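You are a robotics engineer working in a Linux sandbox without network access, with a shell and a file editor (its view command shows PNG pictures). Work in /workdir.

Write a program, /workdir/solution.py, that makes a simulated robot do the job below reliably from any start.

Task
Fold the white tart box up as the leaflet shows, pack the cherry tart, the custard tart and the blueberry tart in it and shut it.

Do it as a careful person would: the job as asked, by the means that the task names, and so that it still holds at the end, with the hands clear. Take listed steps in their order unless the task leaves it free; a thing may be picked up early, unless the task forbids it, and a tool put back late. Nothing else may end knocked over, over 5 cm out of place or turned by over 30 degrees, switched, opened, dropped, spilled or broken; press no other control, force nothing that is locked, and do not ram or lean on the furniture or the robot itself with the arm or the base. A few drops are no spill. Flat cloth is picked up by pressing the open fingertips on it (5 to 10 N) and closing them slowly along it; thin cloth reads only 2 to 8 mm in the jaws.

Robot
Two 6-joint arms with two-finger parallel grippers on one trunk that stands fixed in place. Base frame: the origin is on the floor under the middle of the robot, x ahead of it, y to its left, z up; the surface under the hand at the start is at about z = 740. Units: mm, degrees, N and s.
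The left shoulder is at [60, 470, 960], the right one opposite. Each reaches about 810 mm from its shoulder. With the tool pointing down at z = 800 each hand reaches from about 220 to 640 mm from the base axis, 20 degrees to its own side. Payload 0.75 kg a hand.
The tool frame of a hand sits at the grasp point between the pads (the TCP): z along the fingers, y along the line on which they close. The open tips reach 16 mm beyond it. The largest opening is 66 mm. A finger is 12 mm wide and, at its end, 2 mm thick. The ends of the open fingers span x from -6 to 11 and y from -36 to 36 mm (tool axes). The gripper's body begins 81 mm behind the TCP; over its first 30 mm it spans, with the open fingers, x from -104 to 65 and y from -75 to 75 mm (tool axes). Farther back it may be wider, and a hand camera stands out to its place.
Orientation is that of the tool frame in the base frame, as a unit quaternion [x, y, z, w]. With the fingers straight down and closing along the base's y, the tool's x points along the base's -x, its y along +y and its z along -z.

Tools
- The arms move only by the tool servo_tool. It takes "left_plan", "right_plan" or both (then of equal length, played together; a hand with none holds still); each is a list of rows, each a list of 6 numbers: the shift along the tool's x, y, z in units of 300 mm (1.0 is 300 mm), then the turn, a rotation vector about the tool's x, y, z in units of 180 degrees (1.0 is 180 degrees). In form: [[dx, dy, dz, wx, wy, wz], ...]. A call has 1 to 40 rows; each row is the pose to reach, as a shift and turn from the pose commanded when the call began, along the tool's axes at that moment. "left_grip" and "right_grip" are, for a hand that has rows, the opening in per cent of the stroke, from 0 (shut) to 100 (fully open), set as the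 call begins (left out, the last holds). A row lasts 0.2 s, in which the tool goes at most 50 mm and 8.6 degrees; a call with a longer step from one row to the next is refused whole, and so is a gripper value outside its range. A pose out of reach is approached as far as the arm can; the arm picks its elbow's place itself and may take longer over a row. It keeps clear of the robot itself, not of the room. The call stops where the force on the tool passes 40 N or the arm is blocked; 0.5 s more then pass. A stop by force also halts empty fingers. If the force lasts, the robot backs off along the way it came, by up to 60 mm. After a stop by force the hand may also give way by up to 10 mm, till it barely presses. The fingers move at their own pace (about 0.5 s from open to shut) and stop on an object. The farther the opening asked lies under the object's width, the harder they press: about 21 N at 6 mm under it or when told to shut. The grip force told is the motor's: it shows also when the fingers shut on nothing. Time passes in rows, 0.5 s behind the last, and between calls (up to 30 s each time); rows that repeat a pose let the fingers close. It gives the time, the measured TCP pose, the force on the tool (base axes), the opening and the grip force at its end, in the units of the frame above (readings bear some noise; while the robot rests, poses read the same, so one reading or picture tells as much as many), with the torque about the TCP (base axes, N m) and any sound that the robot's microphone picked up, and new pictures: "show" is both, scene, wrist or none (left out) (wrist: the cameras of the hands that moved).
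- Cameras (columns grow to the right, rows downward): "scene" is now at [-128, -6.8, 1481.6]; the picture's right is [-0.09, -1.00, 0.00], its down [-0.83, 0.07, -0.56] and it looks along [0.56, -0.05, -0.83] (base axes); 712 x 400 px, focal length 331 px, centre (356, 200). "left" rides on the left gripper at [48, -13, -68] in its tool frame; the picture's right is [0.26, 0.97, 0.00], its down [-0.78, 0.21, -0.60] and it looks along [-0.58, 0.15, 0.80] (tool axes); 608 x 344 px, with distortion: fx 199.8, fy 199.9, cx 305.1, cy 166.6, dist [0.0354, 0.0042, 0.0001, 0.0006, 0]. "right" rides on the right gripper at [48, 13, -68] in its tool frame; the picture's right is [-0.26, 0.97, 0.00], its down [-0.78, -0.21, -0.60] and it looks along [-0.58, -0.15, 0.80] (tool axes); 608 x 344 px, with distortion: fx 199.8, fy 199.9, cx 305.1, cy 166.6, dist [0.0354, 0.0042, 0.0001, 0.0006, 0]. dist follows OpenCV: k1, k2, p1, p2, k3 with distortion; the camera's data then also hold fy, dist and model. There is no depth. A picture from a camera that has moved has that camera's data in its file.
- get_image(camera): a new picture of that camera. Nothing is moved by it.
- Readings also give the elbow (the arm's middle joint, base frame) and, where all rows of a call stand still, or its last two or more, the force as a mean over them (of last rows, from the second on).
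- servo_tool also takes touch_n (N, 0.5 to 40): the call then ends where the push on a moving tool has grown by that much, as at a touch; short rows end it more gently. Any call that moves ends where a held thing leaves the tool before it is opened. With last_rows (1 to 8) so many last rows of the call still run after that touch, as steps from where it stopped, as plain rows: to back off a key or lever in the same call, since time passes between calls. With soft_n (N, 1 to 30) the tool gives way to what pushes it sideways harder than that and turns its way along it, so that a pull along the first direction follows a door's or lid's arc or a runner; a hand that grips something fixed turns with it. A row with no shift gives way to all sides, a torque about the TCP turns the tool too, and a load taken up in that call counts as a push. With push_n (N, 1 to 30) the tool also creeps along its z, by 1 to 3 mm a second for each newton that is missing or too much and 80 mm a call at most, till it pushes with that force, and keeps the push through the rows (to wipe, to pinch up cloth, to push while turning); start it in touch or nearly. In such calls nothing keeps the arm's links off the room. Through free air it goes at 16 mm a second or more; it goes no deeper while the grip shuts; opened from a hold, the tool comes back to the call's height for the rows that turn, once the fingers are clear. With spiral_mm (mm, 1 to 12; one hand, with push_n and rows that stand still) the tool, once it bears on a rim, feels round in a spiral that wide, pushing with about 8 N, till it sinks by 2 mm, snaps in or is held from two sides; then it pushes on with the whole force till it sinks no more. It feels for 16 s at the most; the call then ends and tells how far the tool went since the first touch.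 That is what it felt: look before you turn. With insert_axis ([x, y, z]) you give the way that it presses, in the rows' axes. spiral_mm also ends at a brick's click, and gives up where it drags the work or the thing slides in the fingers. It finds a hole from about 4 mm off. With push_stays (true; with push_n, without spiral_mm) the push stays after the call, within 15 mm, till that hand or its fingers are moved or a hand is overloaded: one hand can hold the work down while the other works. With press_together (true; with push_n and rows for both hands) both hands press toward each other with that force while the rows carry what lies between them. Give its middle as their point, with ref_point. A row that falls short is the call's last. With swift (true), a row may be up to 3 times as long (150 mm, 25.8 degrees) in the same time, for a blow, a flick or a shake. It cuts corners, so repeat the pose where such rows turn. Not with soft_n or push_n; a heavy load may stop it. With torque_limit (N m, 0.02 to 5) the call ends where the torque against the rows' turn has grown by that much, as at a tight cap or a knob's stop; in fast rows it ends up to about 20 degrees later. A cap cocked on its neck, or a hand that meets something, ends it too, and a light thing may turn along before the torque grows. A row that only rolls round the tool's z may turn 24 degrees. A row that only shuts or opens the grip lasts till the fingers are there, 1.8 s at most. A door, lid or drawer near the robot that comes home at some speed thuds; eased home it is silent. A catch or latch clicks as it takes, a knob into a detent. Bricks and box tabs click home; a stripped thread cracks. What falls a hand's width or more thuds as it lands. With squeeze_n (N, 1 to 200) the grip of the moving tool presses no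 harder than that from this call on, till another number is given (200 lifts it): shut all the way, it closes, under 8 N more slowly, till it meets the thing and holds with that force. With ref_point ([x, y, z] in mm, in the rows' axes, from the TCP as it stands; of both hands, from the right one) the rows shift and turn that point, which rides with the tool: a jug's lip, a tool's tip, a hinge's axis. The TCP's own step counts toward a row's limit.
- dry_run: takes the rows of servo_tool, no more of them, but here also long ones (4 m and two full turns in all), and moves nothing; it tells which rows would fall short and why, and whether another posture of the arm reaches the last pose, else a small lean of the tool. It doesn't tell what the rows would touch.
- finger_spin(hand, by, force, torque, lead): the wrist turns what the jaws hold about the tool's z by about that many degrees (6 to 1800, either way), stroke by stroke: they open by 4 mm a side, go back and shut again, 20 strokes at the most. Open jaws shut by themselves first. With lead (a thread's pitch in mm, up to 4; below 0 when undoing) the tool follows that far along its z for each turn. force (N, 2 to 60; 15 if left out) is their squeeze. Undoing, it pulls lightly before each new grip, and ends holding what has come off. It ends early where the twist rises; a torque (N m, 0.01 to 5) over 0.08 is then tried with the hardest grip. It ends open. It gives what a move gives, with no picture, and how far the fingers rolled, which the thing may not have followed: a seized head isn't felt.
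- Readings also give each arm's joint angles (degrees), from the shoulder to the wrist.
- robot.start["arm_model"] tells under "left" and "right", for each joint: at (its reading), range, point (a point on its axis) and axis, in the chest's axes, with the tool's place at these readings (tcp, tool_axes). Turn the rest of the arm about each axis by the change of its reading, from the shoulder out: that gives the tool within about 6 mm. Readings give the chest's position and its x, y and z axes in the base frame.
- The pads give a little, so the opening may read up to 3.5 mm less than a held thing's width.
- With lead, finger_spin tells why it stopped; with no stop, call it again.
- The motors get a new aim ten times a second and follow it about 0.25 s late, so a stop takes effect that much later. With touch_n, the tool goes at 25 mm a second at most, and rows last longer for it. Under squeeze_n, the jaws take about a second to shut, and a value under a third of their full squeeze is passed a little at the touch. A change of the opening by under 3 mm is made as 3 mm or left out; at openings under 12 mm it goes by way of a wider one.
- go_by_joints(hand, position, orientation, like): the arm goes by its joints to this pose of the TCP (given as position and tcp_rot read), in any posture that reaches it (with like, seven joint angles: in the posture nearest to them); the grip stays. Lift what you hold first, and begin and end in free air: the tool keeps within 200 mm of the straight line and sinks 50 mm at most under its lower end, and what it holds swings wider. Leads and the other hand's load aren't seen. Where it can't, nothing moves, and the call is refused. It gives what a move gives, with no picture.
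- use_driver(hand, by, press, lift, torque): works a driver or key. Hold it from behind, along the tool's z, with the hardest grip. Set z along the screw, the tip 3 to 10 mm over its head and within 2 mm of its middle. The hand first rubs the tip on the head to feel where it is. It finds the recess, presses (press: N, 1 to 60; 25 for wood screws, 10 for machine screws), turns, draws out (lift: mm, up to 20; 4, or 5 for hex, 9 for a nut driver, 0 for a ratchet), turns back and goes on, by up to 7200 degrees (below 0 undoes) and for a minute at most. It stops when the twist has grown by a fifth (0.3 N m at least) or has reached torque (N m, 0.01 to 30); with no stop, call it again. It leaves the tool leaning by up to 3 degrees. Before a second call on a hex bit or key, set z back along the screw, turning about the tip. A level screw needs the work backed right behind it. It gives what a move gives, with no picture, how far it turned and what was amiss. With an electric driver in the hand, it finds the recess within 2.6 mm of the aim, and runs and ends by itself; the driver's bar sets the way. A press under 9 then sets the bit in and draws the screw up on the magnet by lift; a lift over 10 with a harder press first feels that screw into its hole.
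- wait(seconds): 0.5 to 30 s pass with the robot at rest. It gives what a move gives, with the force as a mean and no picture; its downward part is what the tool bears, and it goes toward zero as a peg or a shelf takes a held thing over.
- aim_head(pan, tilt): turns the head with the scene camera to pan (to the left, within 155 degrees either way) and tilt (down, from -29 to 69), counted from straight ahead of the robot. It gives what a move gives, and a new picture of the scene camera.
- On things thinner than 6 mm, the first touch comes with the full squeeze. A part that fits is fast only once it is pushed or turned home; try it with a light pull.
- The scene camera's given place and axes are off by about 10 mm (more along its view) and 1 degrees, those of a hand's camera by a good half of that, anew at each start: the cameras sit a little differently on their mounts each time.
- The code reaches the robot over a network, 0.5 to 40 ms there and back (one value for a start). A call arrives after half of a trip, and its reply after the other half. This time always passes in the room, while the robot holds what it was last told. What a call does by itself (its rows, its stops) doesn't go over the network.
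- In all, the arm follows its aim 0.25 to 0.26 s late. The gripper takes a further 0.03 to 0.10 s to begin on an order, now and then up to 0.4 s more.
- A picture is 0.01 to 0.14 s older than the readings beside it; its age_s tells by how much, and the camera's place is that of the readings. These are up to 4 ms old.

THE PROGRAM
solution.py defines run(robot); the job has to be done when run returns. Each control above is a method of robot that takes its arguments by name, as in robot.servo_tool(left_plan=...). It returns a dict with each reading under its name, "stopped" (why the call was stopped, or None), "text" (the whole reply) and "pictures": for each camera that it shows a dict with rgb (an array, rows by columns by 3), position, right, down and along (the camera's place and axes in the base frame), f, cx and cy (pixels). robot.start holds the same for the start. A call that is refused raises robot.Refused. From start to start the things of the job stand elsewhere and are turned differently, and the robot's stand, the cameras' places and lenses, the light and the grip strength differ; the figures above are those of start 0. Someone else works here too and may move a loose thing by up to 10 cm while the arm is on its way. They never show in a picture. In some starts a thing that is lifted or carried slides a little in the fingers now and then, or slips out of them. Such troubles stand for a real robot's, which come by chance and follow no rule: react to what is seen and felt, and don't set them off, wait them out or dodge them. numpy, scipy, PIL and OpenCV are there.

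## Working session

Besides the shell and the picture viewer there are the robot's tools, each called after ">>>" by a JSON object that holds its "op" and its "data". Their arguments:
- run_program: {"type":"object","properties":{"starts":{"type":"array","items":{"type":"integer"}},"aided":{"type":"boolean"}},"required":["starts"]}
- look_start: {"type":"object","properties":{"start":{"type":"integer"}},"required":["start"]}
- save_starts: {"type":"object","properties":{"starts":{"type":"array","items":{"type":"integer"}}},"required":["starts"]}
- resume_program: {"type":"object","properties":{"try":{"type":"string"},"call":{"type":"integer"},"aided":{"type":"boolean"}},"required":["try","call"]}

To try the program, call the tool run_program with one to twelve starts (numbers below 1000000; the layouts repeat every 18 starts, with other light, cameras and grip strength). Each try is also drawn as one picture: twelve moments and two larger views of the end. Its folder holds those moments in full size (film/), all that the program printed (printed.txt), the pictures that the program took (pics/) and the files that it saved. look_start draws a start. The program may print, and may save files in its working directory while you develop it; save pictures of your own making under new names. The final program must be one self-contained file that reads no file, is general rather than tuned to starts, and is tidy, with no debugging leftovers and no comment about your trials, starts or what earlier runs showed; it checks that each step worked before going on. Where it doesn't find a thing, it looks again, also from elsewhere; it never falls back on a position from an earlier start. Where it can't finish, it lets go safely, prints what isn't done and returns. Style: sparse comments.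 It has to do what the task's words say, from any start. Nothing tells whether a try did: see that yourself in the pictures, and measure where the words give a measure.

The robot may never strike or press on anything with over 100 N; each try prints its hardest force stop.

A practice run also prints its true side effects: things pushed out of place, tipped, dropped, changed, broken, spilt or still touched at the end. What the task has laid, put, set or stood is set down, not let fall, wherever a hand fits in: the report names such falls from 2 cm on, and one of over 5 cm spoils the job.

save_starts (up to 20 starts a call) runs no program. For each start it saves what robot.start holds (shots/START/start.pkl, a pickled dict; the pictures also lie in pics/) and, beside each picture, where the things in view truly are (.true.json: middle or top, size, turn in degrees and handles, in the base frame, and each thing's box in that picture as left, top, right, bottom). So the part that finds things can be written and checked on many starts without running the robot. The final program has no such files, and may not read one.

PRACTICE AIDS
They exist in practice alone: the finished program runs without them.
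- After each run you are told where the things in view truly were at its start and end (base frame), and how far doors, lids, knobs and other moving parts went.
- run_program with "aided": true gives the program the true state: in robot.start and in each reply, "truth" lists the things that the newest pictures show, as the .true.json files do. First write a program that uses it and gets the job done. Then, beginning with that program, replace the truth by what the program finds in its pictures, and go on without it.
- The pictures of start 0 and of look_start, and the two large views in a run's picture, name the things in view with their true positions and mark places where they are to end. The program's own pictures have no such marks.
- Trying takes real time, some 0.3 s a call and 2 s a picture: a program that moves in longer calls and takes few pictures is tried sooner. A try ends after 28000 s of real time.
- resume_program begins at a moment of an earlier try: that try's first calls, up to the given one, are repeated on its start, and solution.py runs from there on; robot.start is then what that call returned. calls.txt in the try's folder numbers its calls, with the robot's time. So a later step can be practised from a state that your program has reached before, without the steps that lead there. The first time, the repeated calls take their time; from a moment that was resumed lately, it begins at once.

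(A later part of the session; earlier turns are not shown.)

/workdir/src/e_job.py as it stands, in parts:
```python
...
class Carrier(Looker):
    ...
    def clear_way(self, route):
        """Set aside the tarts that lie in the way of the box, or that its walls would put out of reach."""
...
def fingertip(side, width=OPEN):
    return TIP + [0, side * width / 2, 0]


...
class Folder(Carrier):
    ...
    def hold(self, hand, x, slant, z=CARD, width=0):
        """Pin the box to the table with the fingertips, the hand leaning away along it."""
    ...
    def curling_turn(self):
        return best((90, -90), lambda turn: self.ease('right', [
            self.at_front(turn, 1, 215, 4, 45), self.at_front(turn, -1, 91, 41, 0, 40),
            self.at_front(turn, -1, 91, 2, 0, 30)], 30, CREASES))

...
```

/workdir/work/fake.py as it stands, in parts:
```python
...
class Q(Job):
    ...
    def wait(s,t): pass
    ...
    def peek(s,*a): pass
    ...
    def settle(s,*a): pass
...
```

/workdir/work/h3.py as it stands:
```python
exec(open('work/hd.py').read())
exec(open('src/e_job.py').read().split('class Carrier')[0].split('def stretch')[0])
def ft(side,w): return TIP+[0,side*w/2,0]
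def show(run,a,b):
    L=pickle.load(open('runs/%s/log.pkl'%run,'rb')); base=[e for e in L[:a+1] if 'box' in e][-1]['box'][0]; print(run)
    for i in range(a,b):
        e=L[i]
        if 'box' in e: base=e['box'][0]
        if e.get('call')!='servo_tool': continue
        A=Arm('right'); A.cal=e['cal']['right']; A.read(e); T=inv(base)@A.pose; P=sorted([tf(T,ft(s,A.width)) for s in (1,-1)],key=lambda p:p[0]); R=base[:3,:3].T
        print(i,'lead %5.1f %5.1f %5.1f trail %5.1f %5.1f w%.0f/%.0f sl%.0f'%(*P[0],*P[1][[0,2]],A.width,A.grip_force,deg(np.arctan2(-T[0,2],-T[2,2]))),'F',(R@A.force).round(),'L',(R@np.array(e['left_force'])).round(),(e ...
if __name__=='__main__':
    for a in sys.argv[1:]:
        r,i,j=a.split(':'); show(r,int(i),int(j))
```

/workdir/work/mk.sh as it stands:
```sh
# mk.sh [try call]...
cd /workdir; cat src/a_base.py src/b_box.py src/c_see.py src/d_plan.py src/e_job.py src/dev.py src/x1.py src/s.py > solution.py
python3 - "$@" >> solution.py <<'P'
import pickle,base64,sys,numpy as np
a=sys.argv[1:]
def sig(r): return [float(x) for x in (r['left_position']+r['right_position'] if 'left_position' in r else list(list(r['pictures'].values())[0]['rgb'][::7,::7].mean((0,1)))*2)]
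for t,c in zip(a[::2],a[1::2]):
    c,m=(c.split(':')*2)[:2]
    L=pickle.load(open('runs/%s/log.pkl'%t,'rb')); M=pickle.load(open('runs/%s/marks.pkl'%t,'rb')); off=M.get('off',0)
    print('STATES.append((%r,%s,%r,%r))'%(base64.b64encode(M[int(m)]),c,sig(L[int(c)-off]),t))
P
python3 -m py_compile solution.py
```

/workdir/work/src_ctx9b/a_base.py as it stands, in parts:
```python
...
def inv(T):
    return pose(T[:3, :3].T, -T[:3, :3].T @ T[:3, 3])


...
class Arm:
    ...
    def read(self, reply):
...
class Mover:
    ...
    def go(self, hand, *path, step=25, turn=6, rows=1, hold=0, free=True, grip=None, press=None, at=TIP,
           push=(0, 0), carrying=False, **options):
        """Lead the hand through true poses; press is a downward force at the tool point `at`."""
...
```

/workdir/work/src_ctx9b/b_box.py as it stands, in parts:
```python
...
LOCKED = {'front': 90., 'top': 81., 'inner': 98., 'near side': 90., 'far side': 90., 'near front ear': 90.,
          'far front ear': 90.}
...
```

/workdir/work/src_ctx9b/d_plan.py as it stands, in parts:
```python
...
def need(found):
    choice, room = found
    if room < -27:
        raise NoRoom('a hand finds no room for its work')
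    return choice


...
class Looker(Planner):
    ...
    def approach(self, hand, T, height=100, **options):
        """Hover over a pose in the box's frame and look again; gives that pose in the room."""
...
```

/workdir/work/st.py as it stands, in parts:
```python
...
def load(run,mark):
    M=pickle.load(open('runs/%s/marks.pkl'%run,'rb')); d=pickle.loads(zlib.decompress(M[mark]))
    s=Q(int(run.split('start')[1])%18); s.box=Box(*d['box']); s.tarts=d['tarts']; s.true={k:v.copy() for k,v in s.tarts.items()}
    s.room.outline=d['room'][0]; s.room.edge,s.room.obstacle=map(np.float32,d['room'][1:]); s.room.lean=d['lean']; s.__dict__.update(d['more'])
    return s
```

```bash
cd /workdir && OMP_NUM_THREADS=1 python3 work/h3.py 070_start44:430:440 070_start46:500:508 070_start44:498:521 2>&1 | cut -c1-130; cat src/d_plan.py
```

```text
070_start44
430 lead  83.7   1.0  72.9 trail 103.5  53.0 w28/0 sl45 F [ 2. -2.  3.] L [-1. -1. 14.]  
431 lead  75.5   1.1  74.6 trail  95.0  54.8 w28/0 sl45 F [ 3. -2.  5.] L [-0. -1. 14.]  
432 lead  69.9   2.0  74.7 trail  89.0  55.1 w27/0 sl46 F [ 4. -6. 14.] L [-1. -0. 16.]  
433 lead  70.0  13.8  74.3 trail  88.3  54.9 w27/0 sl47 F [ 4. -2. 15.] L [-3. -1. 15.]  
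434 lead  75.9   7.8  74.5 trail  94.5  54.9 w27/0 sl47 F [ 3. -1. 13.] L [-2. -0. 15.]  
435 lead  70.8   8.0  74.3 trail  88.6  55.0 w26/0 sl47 F [ 4. -3. 21.] L [-0. -0. 13.]  
436 lead  55.7   9.0  69.8 trail  89.9  54.7 w37/0 sl24 F [ 3. -2. 18.] L [-2. -1. 15.]  
437 lead  45.2   9.4  55.7 trail  88.1  54.5 w43/2 sl1 F [ 4. -6. 24.] L [-1. -1. 14.]  
438 lead  45.3   9.6  56.1 trail  88.6  54.9 w43/1 sl2 F [ 3. -2.  5.] L [-1. -0.  3.] stopped in row 3 (ri 
439 lead  45.5   9.8  56.2 trail  88.7  55.0 w43/1 sl2 F [ 3. -3.  3.] L [ 4.  2. 13.]  
070_start46
500 lead  70.5   3.0  74.3 trail  89.4  54.8 w27/0 sl46 F [ 6. -7. 12.] L [-2. -1. 20.]  
501 lead  71.0  16.4  73.8 trail  89.5  54.4 w27/0 sl46 F [ 4.  0. 13.] L [-4. -2. 22.]  
502 lead  77.0  12.1  73.8 trail  95.4  54.4 w27/0 sl46 F [ 4. -2. 12.] L [-2. -1. 21.]  
503 lead  72.6  12.3  73.8 trail  90.2  54.6 w26/0 sl47 F [ 2. -2. 17.] L [-2. -2. 21.]  
504 lead  55.7  13.0  69.3 trail  89.6  54.3 w37/0 sl24 F [ 2.  0. 16.] L [-3. -2. 21.]  
505 lead  46.2  13.6  55.5 trail  88.9  54.0 w43/2 sl2 F [ 5. -3. 25.] L [-2. -1. 21.]  
506 lead  53.9  13.3  55.3 trail  89.1  54.3 w35/1 sl2 F [ 4. -3.  2.] L [-2. -1.  6.] stopped in row 3 (ri 
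507 lead  54.2  13.6  55.3 trail  89.2  54.3 w35/0 sl2 F [ 2. -3. -1.] L [ 6.  4. 14.]  
070_start44
498 lead  83.3   0.4  73.2 trail 103.2  53.4 w28/0 sl45 F [1. 0. 2.] L [-2. -2. 11.]  
499 lead  74.2   0.7  74.7 trail  93.9  55.0 w28/0 sl45 F [ 2. -1.  4.] L [-1. -2. 12.]  
500 lead  70.1   8.7  74.8 trail  89.2  55.2 w27/0 sl46 F [2. 2. 9.] L [-4. -2. 13.]  
501 lead  70.1  15.3  74.8 trail  88.8  55.2 w27/0 sl46 F [ 5.  1. 15.] L [-4. -0. 12.]  
502 lead  73.7   7.5  75.0 trail  92.3  55.4 w27/0 sl46 F [ 2. -0. 12.] L [-3. -1. 12.]  
503 lead  71.4   8.1  74.0 trail  89.1  55.1 w26/0 sl47 F [ 4. -5. 21.] L [-0. -1. 11.]  
504 lead  60.6   6.8  54.5 trail  96.1  39.8 w38/1 sl22 F [-0.  1.  4.] L [-3. -1. 12.]  
505 lead  52.3   2.5  27.8 trail  94.5  28.0 w42/0 sl-0 F [ 1. -2.  0.] L [-2. -1. 12.]  
506 lead  58.4   5.0  21.0 trail  91.7  21.0 w33/1 sl-0 F [ 1. -1. -0.] L [-3. -1. 12.]  
507 lead  62.3   5.7  12.5 trail  91.2  12.5 w29/1 sl0 F [-0.  2.  1.] L [-3. -1. 12.]  
508 lead  62.5   4.8   5.6 trail  91.0   5.6 w28/1 sl-0 F [ 0.  1. -1.] L [-3. -1. 12.]  
509 lead  68.4   4.3   5.3 trail  90.6   5.4 w22/3 sl-0 F [-2.  5. -2.] L [-1. -1. 10.]  
510 lead  75.7   3.7   5.1 trail  90.5   5.2 w15/2 sl-0 F [-1.  3. -2.] L [ 0. -0. 12.]  
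511 lead  80.1   3.0   5.9 trail  90.1   5.9 w10/5 sl-0 F [0. 0. 1.] L [-1. -1.  4.] stopped in row 4 (ri 
512 lead  80.2   2.9   5.8 trail  89.8   5.8 w10/4 sl-0 F [-0.  0. -1.] L [ 6.  2. 14.]  
513 lead  80.3   2.9   5.8 trail  89.9   5.8 w10/3 sl-0 F [-1.  2. -3.] L [ 4.  2. 13.]  
514 lead  81.1   1.6   5.9 trail  89.2   6.0 w8/29 sl-0 F [-2.  2. -2.] L [ 3.  1. 14.]  
515 lead  80.7   2.0   5.8 trail  88.8   5.9 w8/28 sl-0 F [ 3. -3. 10.] L [ 4.  2. 13.]  
516 lead  80.6   1.9   5.7 trail  88.7   5.8 w8/28 sl-0 F [-1.  1. 20.] L [ 5.  2. 12.]  
517 lead  80.6   1.9   5.6 trail  88.7   5.7 w8/28 sl-0 F [-1.  1. 24.] L [ 4.  2. 13.]  
518 lead  80.5   1.9   5.5 trail  88.6   5.5 w8/29 sl-0 F [-2.  2. 30.] L [ 5.  1. 12.]  
519 lead  81.6   0.4   5.7 trail  89.7   5.7 w8/28 sl-0 F [-1.  0. -4.] L [ 3.  1. 15.]  
520 lead  72.9   0.5   6.5 trail  93.3   6.6 w20/1 sl-0 F [-2. -0. -0.] L [ 4.  2. 14.]  


# ---------------------------------------------------------------- moving about

OPEN = 66.
PARK = {hand: place(DOWN, [300, -440 * SIGN[hand], 950]) for hand in SIGN}
ASIDE = {'left': place(rz(50) @ DOWN, [210, 650, 1030]), 'right': PARK['right']}


def best(choices, rate):
    """The first choice with room enough, else the roomiest, and its room."""
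    found = None, -np.inf
    for choice in choices:
        room = rate(choice)
        if room > found[1]:
            found = choice, room
        if room >= 0:
            break
    return found


def need(found):
    choice, room = found
    if room < -27:
        raise NoRoom('a hand finds no room for its work')
    return choice


class Planner(Mover):
    def __init__(self, robot):
        super().__init__(robot)
        self.box, self.room, self.tarts = None, Room(), {}
        self.alone = False

    def things(self, but):
        """Points on what stands about and is not to be touched."""
        P = [CRUST + [*centre, TABLE + 11] for kind, centre in self.tarts.items() if not (kind in but or self.alone)]
        P = np.vstack(P + [[[0, 0, 1e4]]] + ([self.box.rims(but)] if self.box else []))
        return P[P[:, 2] > TABLE + 8]

    def ease(self, hand, path, width=OPEN, touching=()):
        """How much room the tightest pose of a path leaves; under 0 it is too tight."""
        joints = [ik(hand, T) for T in path]
        if any(q is None for q in joints) or abs(np.diff(joints + joints[-1:], axis=0)).max() > 150:
            return -999
        limit = min(min((q - Q_MIN).min(), (Q_MAX - q).min(), q[4] - 8, q[2] - 20) for q in joints)
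        if limit < 1:
            return limit - 100
        other = self.arm[OTHER[hand]]
        own, theirs = hand_blocks(hand, width), hand_blocks(other.hand, other.width)
        points, their_points = block_points(own), tf(other.goal, block_points(theirs))
        their_arm, things = forearm(other.hand, other.goal), self.things(touching)
        room = [4 * (limit - 7)]
        for T in path:
            back, there = inv(T), tf(T, points)
            room += [block_gap(DECK, there) - 25, norm((there - shoulder(hand))[:, :2], axis=1).min() - 95,
                     tf(T, block_points(own[:4]))[:, 2].min() - TABLE - 5,
                     2 * (block_gap(own, tf(back, things)) - 8), self.room.gap(there) - 20]
            if apart(T, other.goal)[0] < 500 and not self.alone:
                room += [block_gap(own, tf(back, their_points)) - 30, block_gap(own, tf(back, their_arm)) - 65,
                         block_gap(theirs, tf(inv(other.goal), there)) - 30,
                         block_gap(theirs, tf(inv(other.goal), forearm(hand, T))) - 65]
        return min(room)

    def swing(self, hand, T, **options):
        """Go to T through free air, by way of the hand's own side or from higher up if need be."""
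        start = self.arm[hand].goal
        home = tf(PARK[hand], TIP)

        def leg(A, B):
            a, b = ik(hand, A), ik(hand, B)
            if a is None or b is None:
                return [B]
            n = int(max(abs(b - a).max() / 7, apart(A, B)[0] / 40)) + 1
            return [place(fk(hand, q)[:3, :3], p) for q, p in
                    zip(np.linspace(a, b, n + 1)[1:], np.linspace(tf(A, TIP), tf(B, TIP), n + 1)[1:])]

        def drawn_back(A, share, up):
            p, q = tf(A, TIP), ik(hand, A)
            p = p + (home - p) * share + [0, 0, up]
            turn = bearing(p - shoulder(hand)) - SIGN[hand] * q[0]
            return place(rz(turn) @ A[:3, :3], p)

        if ik(hand, T) is None:
            raise Failed('a pose is out of reach')
        routes = [[]] + [[drawn_back(start, s, up), drawn_back(T, s, up)]
                         for s, up in ((.2, 0), (.25, 20), (0, 70), (.5, 30), (1, 0), (.3, 130))]
        paths = [sum((leg(A, B) for A, B in zip([start] + route, route + [T])), []) for route in routes]
        ends = min(0, self.ease(hand, [start]), self.ease(hand, [T]))
        path = need(best(paths, lambda path: self.ease(hand, path[:-1] or path) - max(ends, -40)))
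        self.go(hand, *path, step=45, turn=8, **options)

    def parked(self, hand):
        return apart(self.arm[hand].goal, PARK[hand])[0] < 5

    def park(self, hand):
        if not self.parked(hand):
            self.rise(hand, 100)
            self.swing(hand, PARK[hand], grip=OPEN, squeeze_n=200)

    def hover(self, hand, T, height=100, **options):
        self.rise(hand, height, carrying=options.get('carrying', False))
        self.swing(hand, shift(0, 0, TABLE + height - tf(T, TIP)[2]) @ T, **options)

    def retreat(self, hand):
        """Let go of whatever the hand presses or holds, back it out and park it."""
        arm = self.arm[hand]
        if arm.press:
            self.go(hand, shift(0, 0, 4) @ arm.goal, press=0, rows=3)
        if arm.grip_force > 2 and arm.width > .8:
            self.go(hand, arm.goal, grip=arm.width + 16, squeeze_n=200, hold=2, free=False)
        if not self.parked(hand) and block_gap(hand_blocks(hand, arm.width), tf(inv(arm.goal), self.things(()))) < 30:
            backs = [arm.goal @ shift(0, 0, -far) for far in (60 + 60 * norm(arm.goal[:2, 2]), 50, 25, 0)]
            self.go(hand, best(backs, lambda T: joint_margin(hand, T) - 1)[0])
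        self.park(hand)

    def clear_hands(self):
        for attempt in range(3):
            try:
                for hand in sorted(SIGN, key=lambda hand: self.arm[hand].press):
                    self.retreat(hand)
                return
            except Stopped as trouble:
                print('clear the hands: %s' % trouble)
        raise Failed('the hands do not come clear')


# ---------------------------------------------------------------- looking

class Looker(Planner):
    def __init__(self, robot):
        super().__init__(robot)
        self.calibration = Calibration(self.arm, robot.start)
        self.axes, self.unsure = {}, set(TARTS)

    def view(self, name, slack=None):
        picture = self.robot.get_image(camera=name)['pictures'][name]
        camera = self.calibration.camera(name, self.calibration.joints(name, picture))
        return View(picture, camera, slack or ((.5, .04) if name == 'scene' else (.5, .15)))

    def find_blank(self):
        """Find the flat box, with the hands out of the way; gives the view that shows it."""
        for hand in SIGN:
            self.swing(hand, ASIDE[hand], grip=OPEN)
        for pan in (0, 25, -25):
            self.robot.aim_head(pan=pan, tilt=56)
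            view, box = self.view('scene', (10, 1)), Box(flat_pose(420, 80, 0))
            box.base = search(box, view, 400, range(0, 360, 5))
            if fit(box, [view], np.r_[30, 30, 10, box.slack()], (8, 6, 4, 3, 2, 2))[1] > .5:
                self.box = box
                return view
        raise Failed('the flat box is not found')

    def map_room(self, view, box):
        view.camera = self.calibration.camera('scene', told_pose(view.lens))
        box.base = search(box, view, 60, range(-6, 7, 2))
        self.room = Room()
        self.room.add_table(view, box)
        self.room.add_leaflet(view, box)

    def get_bearings(self):
        for hand in SIGN:
            self.anchor(hand)
        view = self.find_blank()
        blank = Box(self.box.base)
        self.map_room(view, blank)
        self.survey(8)
        self.map_room(view, blank)
        self.find_tarts()

    def sight(self, name):
        """Add a picture of the box to the calibration, if the box is plain in it."""
        view, box = self.view(name, (15, 3)), Box(self.box.base, self.box.angle)
        view.camera = box.base @ inv(search(box, view, 70, range(-12, 13, 3))) @ view.camera
        told, share = fit(box, [view], np.r_[[.001] * 3, box.slack()], (16, 12, 8, 4, 3, 2, 2)[2 * (name == 'scene'):])
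        if share > .5:
            self.calibration.add(name, view, box, told)

    def viewpoints(self, hand, count, targets=None):
        """Poses that show some points, or the box, to a hand's camera from postures as unlike as can be."""
        if targets is None:
            targets = [P for P in tf(self.box.base, [[70, 0, 0], [-50, 0, 0], [-170, 0, 0]]) if P[0] > 290]
        leans = [(0, 0)] + [(lean, way) for lean in (22, 42) for way in range(0, 360, 60)]
        poses = [place(rz(way) @ ry(lean) @ rz(spin - way) @ DOWN, target, [-20, 0, distance])
                 for target in targets for lean, way in leans for spin in range(0, 360, 45) for distance in (140, 240)]
        poses = [T for T in poses
                 if joint_margin(hand, T) > 10 and (abs(ik(hand, T)[3:] - [0, 75, 0]) < [70, 50, 140]).all()]
        postures = np.reshape([ik(hand, T) for T in poses], (-1, 6)) * [2, 2, 2, 1.5, 2, 1]
        chosen, unlike = [], norm(postures - postures.sum(0) / max(1, len(poses)), axis=1) + 500
        while len(chosen) < count and unlike.max(initial=0) > 0:
            i = unlike.argmax()
            unlike[i] = 0
            if self.ease(hand, [shift(0, 0, -30) @ poses[i]]) >= 0:
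                chosen.append(poses[i])
                unlike = np.minimum(unlike, norm(postures - postures[i], axis=1))
        return sorted(chosen, key=lambda T: ik(hand, T)[5])

    def tour(self, hand, count, targets=None):
        """Lead a hand round its viewpoints, leaving out those that it can't get to."""
        for T in self.viewpoints(hand, count, targets):
            try:
                self.swing(hand, T, grip=OPEN)
            except Failed:
                continue
            yield

    def survey(self, count):
        """Calibrate both arms and the head on the box where it lies."""
        calibration = self.calibration
        self.clear_hands()
        for hand in SIGN:
            for _ in range(3):
                before = len(calibration.sights)
                calibration.places.append([*self.box.base[:2, 3], yaw_of(self.box.base)])
                self.sight('scene')
                calibration.solve()
                start = self.box.base = flat_pose(*calibration.places[-1])
                for _ in self.tour(hand, count):
                    self.sight(hand)
                self.park(hand)
                self.look()
                if apart(start, self.box.base, (0, 0, 0))[0] < 15 and len(calibration.sights) > before + 3:
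                    break
                del calibration.sights[before:], calibration.places[-1]
            else:
                raise Failed('the %s camera does not make out the box' % hand)
            calibration.solve()
            self.box.base = flat_pose(*calibration.places[-1])
        for hand, arm in self.arm.items():
            arm.goal = arm.pose
            self.go(hand, PARK[hand])
        self.room.add_table(self.look()[0], self.box)

    def follow(self, start, views, guesses):
        box, cameras = Box(start, self.box.angle), [view.camera for view in views]
        fit(box, views, np.r_[10, 10, 3, box.slack() / 20], (5, 3))
        for some in guesses:
            scan(box, views, some)
        loose = [any(name in some[0] for some in guesses) for name in CREASES]
        share = fit(box, views, np.r_[10, 10, 3, np.where(loose, 5, box.slack())], (3, 2, 2))[1]
        for view, camera in zip(views, cameras):
            view.camera = camera
        return share, box

    def packed(self, kind):
        """Whether a tart stands in the box, by itself and where the wings and the flap come down clear of it."""
        x, y, _ = tf(inv(self.box.base), [*self.tarts[kind], TABLE])
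        free = all(norm(self.tarts[kind] - centre) > 45 for other, centre in self.tarts.items() if other != kind)
        standing = kind not in self.unsure and self.axes[kind][2] > .9
        return self.box.angle['back'] > 25 and standing and free and -62 < x < 49 and abs(y) < 50

    def box_at(self, base):
        """Take a new place of the box; what is packed in it goes along."""
        move = base @ inv(self.box.base)
        self.tarts.update({kind: tf(move, [*self.tarts[kind], TABLE])[:2] for kind in filter(self.packed, self.tarts)})
        self.box.base = base

    def look(self, *guesses):
        """Bring the model of the box up to date. Each argument lists the states that some creases may be in."""
        for attempt in range(3):
            near = [hand for hand, arm in self.arm.items() if not (self.parked(hand) or arm.press)]
            views = [self.view(name) for name in ['scene'] + near]
            found = [self.follow(self.box.base, views, guesses)]
            if found[0][0] < .55:
                found.append(self.follow(search(self.box, views[0], 150, range(-40, 41, 4)), views, guesses))
            share, box = max(found, key=lambda fitted: fitted[0])
            if share > .4:
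                self.box.angle = box.angle
                self.box_at(box.base)
                return views
            self.clear_hands()
            for T in self.viewpoints('right', attempt):
                self.swing('right', T)
        raise Failed('the box is lost from sight')

    def approach(self, hand, T, height=100, **options):
        """Hover over a pose in the box's frame and look again; gives that pose in the room."""
        start = self.box.base
        self.hover(hand, start @ T, height, squeeze_n=200, **options)
        above = self.arm[hand].goal
        self.look()
        if apart(start @ T, self.box.base @ T)[0] > 10 or self.arm[hand].goal is not above:
            raise Failed('the box has moved')
        return self.box.base @ T

    def note_tarts(self, camera, kinds, grid=Grid((500, 0), 540, 2.5)):
        """Take the places of some tarts from a picture. One that has fallen over shows no filling, so it is told
        by being the one that is missed, and only from nearby."""
        def allowed(spot):
            return (self.room.support(spot) > -45 and self.room.gap([*spot, TABLE]) > 0
                    and all(norm(spot - centre) > 30 for kind, centre in self.tarts.items() if kind not in kinds))

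        found, fallen = {}, []
        for clear, tart, colour in find_tarts(self.view(camera), grid, allowed):
            if upright(tart) and clear > .2:
                found.setdefault(kind_of(colour), tart)
            elif clear > .3 and camera != 'scene':
                fallen.append(tart)
        for kind in self.unsure & set(self.tarts) - set(found):
            found.update((kind, tart) for tart in fallen[::-1] if norm(tart[:2, 3] - self.tarts[kind]) < 250)
        for kind in set(kinds) & set(found):
            if kind in self.unsure or norm(found[kind][:2, 3] - self.tarts[kind]) > 12:
                self.tarts[kind], self.axes[kind] = found[kind][:2, 3], found[kind][:3, 2]
                self.unsure = self.unsure - {kind}

    def check_tart(self, hand, kind):
        """Look at a tart from the hand that is above it."""
        self.unsure.add(kind)
        self.note_tarts(hand, [kind], Grid(self.tarts[kind], 140, 2))

    def find_tarts(self):
        """Look where the tarts are, and search from nearer for those whose place is in doubt."""
        self.clear_hands()
        self.note_tarts('scene', TARTS)
        last = [[*self.tarts[kind], TABLE] for kind in self.unsure if kind in self.tarts]
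        anywhere = [[x, y, TABLE] for x in (350, 550) for y in (-300, 0, 300)]
        for (count, targets), hand in product(((2, last), (6, anywhere)), SIGN):
            if self.unsure:
                for _ in self.tour(hand, count, targets):
                    self.note_tarts(hand, self.unsure)
                    if not self.unsure:
                        break
                self.park(hand)
        if self.unsure:
            raise Failed('the %s tart is not found' % ' and the '.join(self.unsure))
```

```bash
cd /workdir && cat > src/s.py <<'P'
def curl(s):
    hand='right'; turn=need(s.curling_turn())
    lead,trail=partial(s.at_front,turn,1),partial(s.at_front,turn,-1)
    def stroke(*path): s.go(hand,*[lead(x,z,45) for x,z in path],step=6,free=False)
    s.go(hand, s.approach(hand, inv(s.box.base) @ lead(216, 3.5, 45), grip=0), step=15); s.settle(hand)
    s.box.angle.update(front=-5,top=-5,inner=-5); s.box.angle.update({n:90 for n in LOCKED if ' ' in n})
    stroke((191,3.5)); stroke((187,17),(180,32),(167,48)); stroke((165,4),(143,3)); stroke((140,14),(133,28),(122,40),(110,48),(100,51))
    for x,z,w in ((103,56,12),(101,53,28)): s.go(hand,trail(x,z,45,w),grip=w,rows=2,free=False)
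    for x, z in ((76, 70), (70, 64), (67, 56), (70, 57)):
        s.go(hand, lead(x, z, 45, 28), step=5, free=False); s.peek('%d,%d'%(x,z))
    for x,z,w in ((88,44,22),(88,47,15)):
        s.go(hand,trail(x,z,45,w),grip=w,rows=3,free=False); s.peek('n%d'%w)
    tip=fingertip(-np.sign(turn),15)
    for f in (8,14,20):
        s.go(hand,trail(89,46,45,15),press=f,at=tip,rows=3,hold=2); s.peek('ridge%d'%f)
    s.wait(4); s.peek('held')
    s.go(hand,trail(90,46,45,15),press=0,rows=3,free=False); s.peek('rel')
    s.go(hand,trail(92,40,40,26),grip=26,rows=3,free=False); s.peek('o')
    s.go(hand, trail(95, 33, 22, 38), grip=38, turn=4, free=False); s.peek('t')
    for x, z, width in ((94, 25, 42), (93, 15, 35), (92, 10, 30), (92, 8, 23), (92, 8, 16), (92, 9, 10)):
        s.go(hand, trail(x, z, 0, width), grip=width, turn=4, rows=3, free=False); s.peek('%d,%d,%d'%(x,z,width))
    s.go(hand, trail(91, 9, 0, 9), grip=0, rows=3, hold=3, free=False); s.peek('shut')
    for force in (8, 14, 20, 26):
        if s.clicks < 2: s.go(hand, trail(91, 6, 0, 9), press=force, rows=3, hold=2); s.peek('p%d'%force)
    s.go(hand, trail(91, 8, 0, 9), press=0, rows=3, free=False)
    s.go(hand, trail(95, 9, 0, 20), grip=20, rows=3, free=False)
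    s.go(hand, trail(95, 90, 0, 20), free=False); s.peek('end')
def script(s):
    s.depth=1
    s.clear_way([s.box.base]); s.hold('left',-50,30); curl(s)
P
bash work/mk.sh 070_start44 353 070_start42 374 070_start46 419
```

```text
(no output)
```

>>> {"op": "resume_program", "data": {"try": "070_start44", "call": 353, "aided": true}}

```text
start 44: the program ran to its end; ended at 733 s after 101 calls; force stops 0; side effects: tart box is still touched; picture: runs/072_start44/film.png
truly, at the start (base frame, mm): white tart box middle [397.0, 5.0, 741.0], turned -4.0 degrees; cherry tart middle [278.0, -252.0, 751.0], turned 103.0 degrees; white tart box inside top [397.0, 6.0, 743.0], turned -4.0 degrees; custard tart middle [487.0, -296.0, 751.0], turned 114.0 degrees; blueberry tart middle [589.0, -265.0, 751.0], turned 117.0 degrees; white tart box left side middle [286.0, 12.0, 741.0], turned to -0.0 degrees (shut 90.0, open 0.0); white tart box back wall middle [404.0, 120.0, 741.0], turned to -0.0 degrees (shut 90.0, open 0.0); white tart box left back ear middle [294.0, 127.0, 741.0], turned to 0.0 degrees (shut 90.0, open 0.0); white tart box front wall middle [389.0, -111.0, 741.0], turned to -0.0 degrees (shut 90.0, open 0.0); white tart box left front ear middle [279.0, -103.0, 741.0], turned to -0.0 degrees (shut 90.0, open 0.0); white tart box right side middle [507.0, -3.0, 741.0], turned to -0.0 degrees (shut 90.0, open 0.0); white tart box wall top middle [387.0, -141.0, 741.0], turned to -0.0 degrees (shut 90.0, open 0.0); white tart box right back ear middle [514.0, 112.0, 741.0], turned to 0.0 degrees (shut 90.0, open 0.0); white tart box inner wall middle [385.0, -170.0, 741.0], turned to -0.0 degrees (shut 90.0, open 0.0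); white tart box right front ear middle [499.0, -118.0, 741.0], turned to -0.0 degrees (shut 90.0, open 0.0); white tart box lid middle [411.0, 230.0, 741.0], turned to 0.0 degrees (shut 90.0, open 0.0)
truly, at the end (base frame, mm): white tart box middle [402.0, -28.0, 741.0], turned 8.0 degrees; cherry tart middle [278.0, -252.0, 751.0], turned 103.0 degrees; white tart box inside top [401.0, -26.0, 743.0], turned 8.0 degrees; custard tart middle [516.0, -279.0, 751.0], turned 116.0 degrees; blueberry tart middle [589.0, -265.0, 751.0], turned 117.0 degrees; white tart box wall top middle [413.0, -113.0, 795.0], turned to 76.0 degrees (shut 90.0, open 0.0); white tart box back wall middle [386.0, 87.0, 741.0], turned to 0.0 degrees (shut 90.0, open 0.0); white tart box inner wall middle [413.0, -109.0, 770.0], turned to 103.0 degrees (shut 90.0, open 0.0); white tart box front wall middle [413.0, -116.0, 768.0], turned to 89.6 degrees (shut 90.0, open 0.0); white tart box left front ear middle [358.0, -120.0, 769.0], turned to 89.6 degrees (shut 90.0, open 0.0); white tart box right side middle [485.0, -17.0, 768.0], turned to 88.6 degrees (shut 90.0, open 0.0); white tart box right back ear middle [475.0, 98.0, 768.0], turned to -9.5 degrees (shut 90.0, open 0.0); white tart box left back ear middle [299.0, 74.0, 768.0], turned to -5.6 degrees (shut 90.0, open 0.0); white tart box left side middle [318.0, -39.0, 768.0], turned to 88.6 degrees (shut 90.0, open 0.0); white tart box lid middle [371.0, 196.0, 741.0], turned to -0.0 degrees (shut 90.0, open 0.0); white tart box right lid wing middle [470.0, 213.0, 742.0], turned to 0.0 degrees (shut 90.0, open 0.0)
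truly, parts that move: white tart box left side turns from 90 (shut) to 0 (open) degrees: -0 at the start, -0 to 89.8 on the way, 88.6 at the end; white tart box back wall turns from 90 (shut) to 0 (open) degrees: -0 at the start, -0 to 0.2 on the way, 0 at the end; white tart box left back ear turns from 90 (shut) to 0 (open) degrees: 0 at the start, -5.6 to 0 on the way, -5.6 at the end; white tart box front wall turns from 90 (shut) to 0 (open) degrees: -0 at the start, -0 to 92.4 on the way, 89.6 at the end; white tart box left front ear turns from 90 (shut) to 0 (open) degrees: -0 at the start, -0 to 115.7 on the way, 89.6 at the end; white tart box right side turns from 90 (shut) to 0 (open) degrees: -0 at the start, -0 to 89.8 on the way, 88.6 at the end; white tart box wall top turns from 90 (shut) to 0 (open) degrees: -0 at the start, -0 to 94.2 on the way, 76 at the end; white tart box right back ear turns from 90 (shut) to 0 (open) degrees: 0 at the start, -9.5 to 0 on the way, -9.5 at the end
[1. 4. 0.] w0/25 r F[-0.  4. 17.] m[1. 5. 4.] w17/8
    63 ridge20 d(2 5 0.4) fro=84 top=64 inn=34 ns=84 nbe=-6 fs=84 l F[-2. -1. 15.] m[1. 4. 0.] w0/25 r F[ 1.  3. 21.] m[5. 5. 1.] w17/11
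    65 held d(2 5 0.4) fro=84 top=66 inn=34 ns=85 nbe=-6 fs=85 l F[-3. -2. 16.] m[1. 4. 0.] w0/25 r F[ 1.  2. 23.] m[5. 5. 0.] w17/12
  NOTE 66 stopped in row 5 (right hand): the held thing left the tool
    69 rel d(2 5 0.4) fro=90 top=50 inn=24 ns=85 nfe=92 nbe=-6 fs=85 ffe=92 l F[ 6.  4. 11.] m[1. 4. 1.] w0/25 r F[ 1. -1.  4.] m[2. 4. 5.] w14/1
    71 o d(2 5 0.2) fro=91 top=55 inn=26 ns=85 nfe=95 nbe=-6 fs=85 ffe=95 l F[ 6.  4. 11.] m[1. 4. 1.] w0/25 r F[2. 0. 4.] m[1. 5. 4.] w26/0
    73 t d(1 5 0.5) fro=91 top=62 inn=41 ns=85 nfe=96 nbe=-6 fs=85 ffe=96 l F[ 7.  4. 11.] m[0. 4. 1.] w0/24 r F[ 2. -0.  6.] m[1. 7. 7.] w37/0
    75 94,25,42 d(1 5 0.5) fro=89 top=74 inn=59 ns=88 nfe=92 nbe=-6 fs=88 ffe=92 l F[ 5.  4. 12.] m[0. 4. 1.] w0/25 r F[-2.  1.  2.] m[-2.  4.  4.] w41/0
    77 93,15,35 d(1 5 0.5) fro=88 top=87 inn=61 nbe=-6 l F[ 4.  4. 12.] m[0. 4. 1.] w0/25 r F[0. 0. 1.] m[-2.  3.  3.] w35/1
  NOTE 78 stopped in row 5 (right hand): the held thing left the tool
    81 92,10,30 d(1 5 0.5) fro=89 top=93 inn=62 nbe=-6 l F[ 3.  3. 14.] m[0. 4. 1.] w0/25 r F[-0.  1.  0.] m[-2.  1.  1.] w30/2
    83 92,8,23 d(1 5 0.7) fro=89 top=94 inn=67 nbe=-6 l F[ 4.  3. 15.] m[-0.  4.  1.] w0/25 r F[-0. -0.  1.] m[-3.  2.  3.] w24/6
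    85 92,8,16 d(1 5 0.7) fro=89 top=80 inn=87 nbe=-6 l F[ 4.  2. 14.] m[-1.  4.  0.] w0/25 r F[-1.  1.  4.] m[-4.  2.  3.] w19/14
    87 92,9,10 d(0 5 0.7) fro=90 top=70 inn=107 ns=88 nbe=-6 fs=88 l F[ 2.  2. 15.] m[-1.  4.  0.] w0/25 r F[-1.  0. -3.] m[-4.  2.  2.] w11/6
    89 shut d(0 5 0.5) fro=90 top=73 inn=108 ns=88 nbe=-6 fs=88 l F[ 2.  1. 15.] m[-1.  4.  1.] w0/25 r F[-2.  1. -1.] m[-2.  2.  2.] w8/32
    91 p8 d(-0 5 0.8) fro=90 top=73 inn=108 nbe=-6 l F[ 3.  2. 14.] m[-1.  4.  0.] w0/25 r F[ 5. -7. 14.] m[-3.  3.  5.] w8/32
    93 p14 d(-0 5 0.8) fro=90 top=73 inn=107 nbe=-6 l F[ 3.  3. 13.] m[-1.  4.  0.] w0/25 r F[ 0. -0. 23.] m[-3.  3.  5.] w8/32
    95 p20 d(-0 5 0.8) fro=90 top=74 inn=106 nbe=-6 l F[ 4.  3. 13.] m[-1.  4.  0.] w0/25 r F[-0.  1. 31.] m[-3.  3.  4.] w8/32
    97 p26 d(-0 5 0.8) fro=90 top=76 inn=105 nbe=-6 l F[ 4.  2. 14.] m[-1.  4.  0.] w0/25 r F[-0.  0. 31.] m[-3.  2.  4.] w8/32
    101 end d(0 5 0.4) fro=90 top=76 inn=103 nbe=-6 l F[ 0.  1. 16.] m[-1.  3.  1.] w0/25 r F[ 2. -1. -1.] m[1. 0. 4.] w20/0
calls 101 real 189
```

```bash
cd /workdir && sed -n 4,16p runs/072_start44/printed.txt | cut -c1-190; OMP_NUM_THREADS=1 python3 work/h3.py 072_start44:44:101 | cut -c1-110
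```

```text
# 34 (401 -30 -83) err [-3.7  1.2 -0.2] sh0.85 SAW nbe=-1/-6
    47 76,70 d(3 4 0.0) fro=91 top=9 inn=27 ns=84 nfe=96 nbe=-6 fs=85 ffe=98 l F[-4. -2. 16.] m[1. 3. 0.] w0/24 r F[ 4. -1. -1.] m[ 9.  5. -1.] w27/0
    49 70,64 d(2 5 0.4) fro=92 top=18 inn=35 ns=84 nfe=113 nbe=-6 fs=85 ffe=121 l F[-4. -2. 18.] m[1. 4. 0.] w0/25 r F[ 8. -4.  6.] m[9. 6. 3.] w27/0
    51 67,56 d(2 5 0.5) fro=92 top=47 inn=34 ns=84 nfe=116 nbe=-6 fs=84 ffe=123 l F[-5. -2. 17.] m[1. 4. 0.] w0/25 r F[ 4. -2.  6.] m[6. 7. 5.] w28/0
    53 70,57 d(2 5 0.5) fro=92 top=40 inn=30 ns=84 nfe=109 nbe=-6 fs=84 ffe=114 l F[-4. -2. 16.] m[1. 4. 0.] w0/25 r F[ 4. -0.  5.] m[5. 7. 7.] w28/0
    55 n22 d(2 5 0.5) fro=91 top=34 inn=27 ns=84 nfe=101 nbe=-6 fs=84 ffe=103 l F[-4. -2. 16.] m[1. 4. 0.] w0/25 r F[1. 2. 3.] m[4. 7. 6.] w22/0
    57 n15 d(2 5 0.5) fro=91 top=32 inn=25 ns=84 nfe=97 nbe=-6 fs=84 ffe=98 l F[-4. -2. 16.] m[1. 4. 0.] w0/25 r F[3. 1. 3.] m[2. 5. 8.] w15/0
    59 ridge8 d(2 5 0.4) fro=91 top=38 inn=28 ns=84 nfe=94 nbe=-6 fs=84 ffe=94 l F[-2. -1. 15.] m[1. 4. 1.] w0/25 r F[ 0.  2. 12.] m[1. 5. 6.] w16/5
    61 ridge14 d(2 5 0.4) fro=89 top=46 inn=32 ns=84 nfe=93 nbe=-6 fs=84 ffe=92 l F[-2. -1. 15.] m[1. 4. 0.] w0/25 r F[-0.  4. 17.] m[1. 5. 4.] w17/8
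    63 ridge20 d(2 5 0.4) fro=84 top=64 inn=34 ns=84 nbe=-6 fs=84 l F[-2. -1. 15.] m[1. 4. 0.] w0/25 r F[ 1.  3. 21.] m[5. 5. 1.] w17/11
    65 held d(2 5 0.4) fro=84 top=66 inn=34 ns=85 nbe=-6 fs=85 l F[-3. -2. 16.] m[1. 4. 0.] w0/25 r F[ 1.  2. 23.] m[5. 5. 0.] w17/12
  NOTE 66 stopped in row 5 (right hand): the held thing left the tool
    69 rel d(2 5 0.4) fro=90 top=50 inn=24 ns=85 nfe=92 nbe=-6 fs=85 ffe=92 l F[ 6.  4. 11.] m[1. 4. 1.] w0/25 r F[ 1. -1.  4.] m[2. 4. 5.] w14/1
072_start44
44 lead 101.9   1.5  60.5 trail 110.1  52.4 w12/0 sl45 F [ 2. -0. -2.] L [-4. -2. 16.]  
45 lead  89.3   4.8  68.9 trail 108.9  49.7 w27/0 sl44 F [ 2.  1. -2.] L [-4. -2. 16.]  
46 lead  86.2   5.0  68.2 trail 105.4  49.3 w27/0 sl45 F [ 4. -1. -1.] L [-4. -2. 16.]  
48 lead  80.7   6.1  66.4 trail 100.1  47.0 w27/0 sl45 F [ 8. -4.  6.] L [-4. -2. 18.]  
50 lead  74.4   7.2  60.9 trail  94.0  41.2 w28/0 sl45 F [ 5. -2.  6.] L [-5. -2. 17.]  
52 lead  75.8   7.2  63.5 trail  95.3  43.8 w28/0 sl45 F [ 4. -0.  5.] L [-4. -2. 16.]  
54 lead  77.8   6.9  65.6 trail  93.1  50.0 w22/0 sl45 F [1. 2. 3.] L [-4. -2. 16.]  
56 lead  80.5   5.2  65.1 trail  90.9  54.6 w15/0 sl45 F [3. 1. 3.] L [-4. -2. 16.]  
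58 lead  79.9   5.2  63.3 trail  91.3  51.7 w16/5 sl46 F [ 0.  2. 12.] L [-3. -2. 15.]  
60 lead  80.0   4.9  61.6 trail  92.0  49.5 w17/8 sl45 F [-1.  4. 17.] L [-1. -1. 15.]  
62 lead  83.7   5.1  58.1 trail  96.1  45.9 w17/11 sl45 F [ 1.  3. 21.] L [-2. -1. 14.]  
66 lead  83.5   4.4  61.0 trail  93.7  50.8 w14/2 sl45 F [ 1. -1.  4.] L [-4. -1.  7.] stopped in row 5 (ri 
67 lead  83.4   4.4  61.2 trail  93.5  51.0 w14/3 sl45 F [ 1. -1.  3.] L [ 6.  5. 11.]  
68 lead  82.3   4.5  61.4 trail  92.5  51.2 w14/1 sl45 F [ 1. -1.  4.] L [ 6.  4. 11.]  
70 lead  73.9   4.9  61.3 trail  94.0  44.4 w26/0 sl40 F [2. 0. 4.] L [ 6.  4. 11.]  
72 lead  62.6   7.1  54.5 trail  97.3  40.5 w37/0 sl22 F [ 2. -0.  6.] L [ 7.  4. 11.]  
74 lead  51.7   4.1  28.9 trail  93.1  28.9 w41/0 sl-0 F [-2.  1.  2.] L [ 5.  4. 12.]  
76 lead  57.1   3.2  17.8 trail  91.9  18.0 w35/1 sl-0 F [0. 0. 1.] L [ 4.  4. 12.]  
78 lead  61.1   1.3  10.5 trail  91.4  10.7 w30/1 sl-0 F [-1.  2.  1.] L [-2. -1.  4.] stopped in row 5 (ri 
79 lead  61.0   1.4  10.5 trail  91.3  10.7 w30/2 sl-0 F [ 0. -1.  2.] L [ 3.  3. 12.]  
80 lead  61.0   1.3  10.7 trail  91.3  10.8 w30/2 sl-0 F [-0.  1.  0.] L [ 3.  3. 14.]  
82 lead  66.1   1.7  11.0 trail  90.5  11.0 w24/6 sl0 F [-0. -0.  1.] L [ 4.  3. 15.]  
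84 lead  71.3   2.0  11.0 trail  90.2  10.9 w19/14 sl0 F [-1.  1.  4.] L [ 4.  2. 14.]  
86 lead  78.9   2.2  11.2 trail  90.0  11.1 w11/6 sl0 F [-1.  0. -3.] L [ 2.  2. 15.]  
88 lead  81.3   2.3  11.0 trail  89.4  11.0 w8/32 sl-0 F [-2.  1. -1.] L [ 2.  2. 15.]  
90 lead  81.0   2.9  10.8 trail  89.1  10.8 w8/32 sl0 F [ 5. -7. 14.] L [ 3.  3. 15.]  
92 lead  80.9   2.8  10.8 trail  89.0  10.7 w8/32 sl0 F [ 0. -0. 23.] L [ 4.  3. 13.]  
94 lead  80.9   2.6  10.5 trail  89.0  10.4 w8/32 sl0 F [-0.  1. 31.] L [ 4.  2. 12.]  
96 lead  80.8   2.6  10.4 trail  88.9  10.3 w8/32 sl0 F [-0.  0. 31.] L [ 3.  2. 14.]  
98 lead  81.0   1.6  10.7 trail  89.1  10.7 w8/32 sl0 F [-1.  2.  0.] L [ 2.  1. 16.]  
99 lead  74.4   2.4  13.4 trail  94.8  13.4 w20/0 sl-0 F [-0.  0.  0.] L [ 2.  3. 15.]  
100 lead  76.5   0.3  94.0 trail  96.9  94.0 w20/0 sl-0 F [ 2. -1. -1.] L [ 0.  1. 16.]  
```

```bash
cd /workdir && cat > work/sides.py <<'P'
import pickle,sys,re
for r in sys.argv[1:]:
    L=pickle.load(open('runs/%s/log.pkl'%r,'rb')); last=None; out=[]
    ev={int(m[1]):m[2] for m in re.finditer(r'== (\d+) (.*) t',open('runs/%s/printed.txt'%r).read())}
    ev.update({int(m[1]):'slide' for m in re.finditer(r'slide (\d+)',open('runs/%s/printed.txt'%r).read())})
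    for i,e in enumerate(L):
        if i in ev:
            out.append('['+''.join(w[0] for w in ev[i].split()[-3:])+']' if ev[i]!='slide' else '[slide]')
            if 'lock' in ev[i]: break
        if 'true' in e:
            a=e['true'][1]; v=tuple(round(a[n]) for n in ('far side','far front ear','far back ear','near side','near front ear','near back ear'))
            if (last is None or max(abs(x-y) for x,y in zip(v,last))>1) and v[0]>70: out.append('%d:%d/%d/%d'%(i,*v[:3])+(',%d/%d/%d'%v[3:] if v[3]>70 else '')); last=v
    print(r[-2:],*out)
P
python3 work/sides.py 070_start{36,38,40,41,42,43,44,46,47,48,50,53}
```

```text
36 [tfs] 102:86/-11/-11 [slide] [tns] 241:86/-11/-11 269:86/-11/-11 294:86/-11/-11,92/-38/-30 [tiw] [slide] [ffe] [slide] 384:86/87/-11,92/-38/-30 [nfe] 400:86/87/-11,92/87/-30 [tfw]
38 [tfs] 105:82/0/0 126:93/-36/-36 [slide] 167:90/-36/-36 [tns] 235:90/-36/-36 260:90/-36/-36 283:90/-36/-36,88/-20/-18 [tiw] [ffe] [slide] 349:91/86/-36,88/-20/-18 [nfe] 362:91/86/-36,88/87/-18 [tfw]
40 [tfs] 168:86/-10/-10 [tns] 231:86/-10/-10 257:85/-10/-10,82/0/0 281:85/-10/-10,93/-37/-37 [tiw] [slide] [ffe] [slide] 371:86/87/-10,93/-37/-37 [nfe] 385:86/87/-10,91/87/-37 [tfw]
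41 [tfs] 105:82/1/1 129:94/-40/-40 [slide] 186:89/-40/-40 [tns] 252:89/-40/-40 280:89/-40/-40 309:94/-40/-40 330:94/-40/-40,90/-30/-24 [tiw] [ffe] [slide] 380:89/-40/-40,90/-30/-24 405:88/87/-40,90/-30/-24 [nfe] 421:88/87/-40,90/87/-24 [tfw]
42 [tfs] 103:86/-10/-10 [slide] [tns] 202:86/-10/-10 229:86/-10/-10 256:86/-10/-10,86/-11/-11 [tiw] [ffe] [slide] 352:86/87/-10,86/-11/-11 [nfe] 367:86/87/-10,86/87/-11 [tfw]
43 [tfs] 127:86/-10/-10 [slide] [tns] 293:86/-10/-10 322:85/-10/-10,75/0/0 347:85/-10/-10,87/-11/-11 [tiw] [ffe] [slide] 421:86/87/-10,87/-11/-11 [nfe] 437:86/87/-10,87/87/-11 [tfw]
44 [tfs] 146:85/-10/-10 [slide] [tns] 227:85/-10/-10 256:85/-10/-10,84/-6/-6 [tiw] [ffe] [slide] 330:86/87/-10,84/-6/-6 [nfe] 346:86/87/-10,84/87/-6 [tfw]
46 [tfs] 186:86/-10/-10 [slide] [tns] 272:86/-10/-10 299:86/-10/-10,83/0/0 [tiw] [ffe] [slide] 396:86/87/-10,82/0/0 [nfe] 412:86/87/-10,83/86/0 [tfw]
47 [tfs] 146:73/0/0 192:93/-38/-38 [slide] 254:90/-38/-38 [tns] 322:90/-38/-38 349:90/-38/-38,82/0/0 [tiw] [ffe] [slide] 397:88/-38/-38,82/0/0 421:90/87/-38,82/0/0 [nfe] 435:90/87/-38,82/87/0 [tfw]
48 [tfs] 140:90/-28/-28 [slide] [tns] 221:89/-28/-28 246:89/-28/-28,86/-12/-10 [tiw] [ffe] [slide] 322:90/88/-28,86/-12/-10 [nfe] 338:90/88/-28,87/87/-10 [tfw]
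50 [tfs] 124:81/0/0 192:93/-37/-37 [slide] 230:90/-37/-37 [tns] 294:90/-37/-37 321:90/-37/-37,83/-2/-2 [tiw] [ffe] [slide] 420:90/88/-37,83/-2/-2 [nfe] 433:90/88/-37,84/87/-2 [tfw]
53 [tfs] 164:86/-11/-11 [slide] [tns] [slide] 331:86/-11/-11 357:86/-11/-11,83/0/0 381:86/-11/-11,90/-30/-30 [tiw] [ffe] [slide] 445:86/87/-11,90/-30/-30 [nfe] 459:86/87/-11,91/87/-30 [tfw]
```

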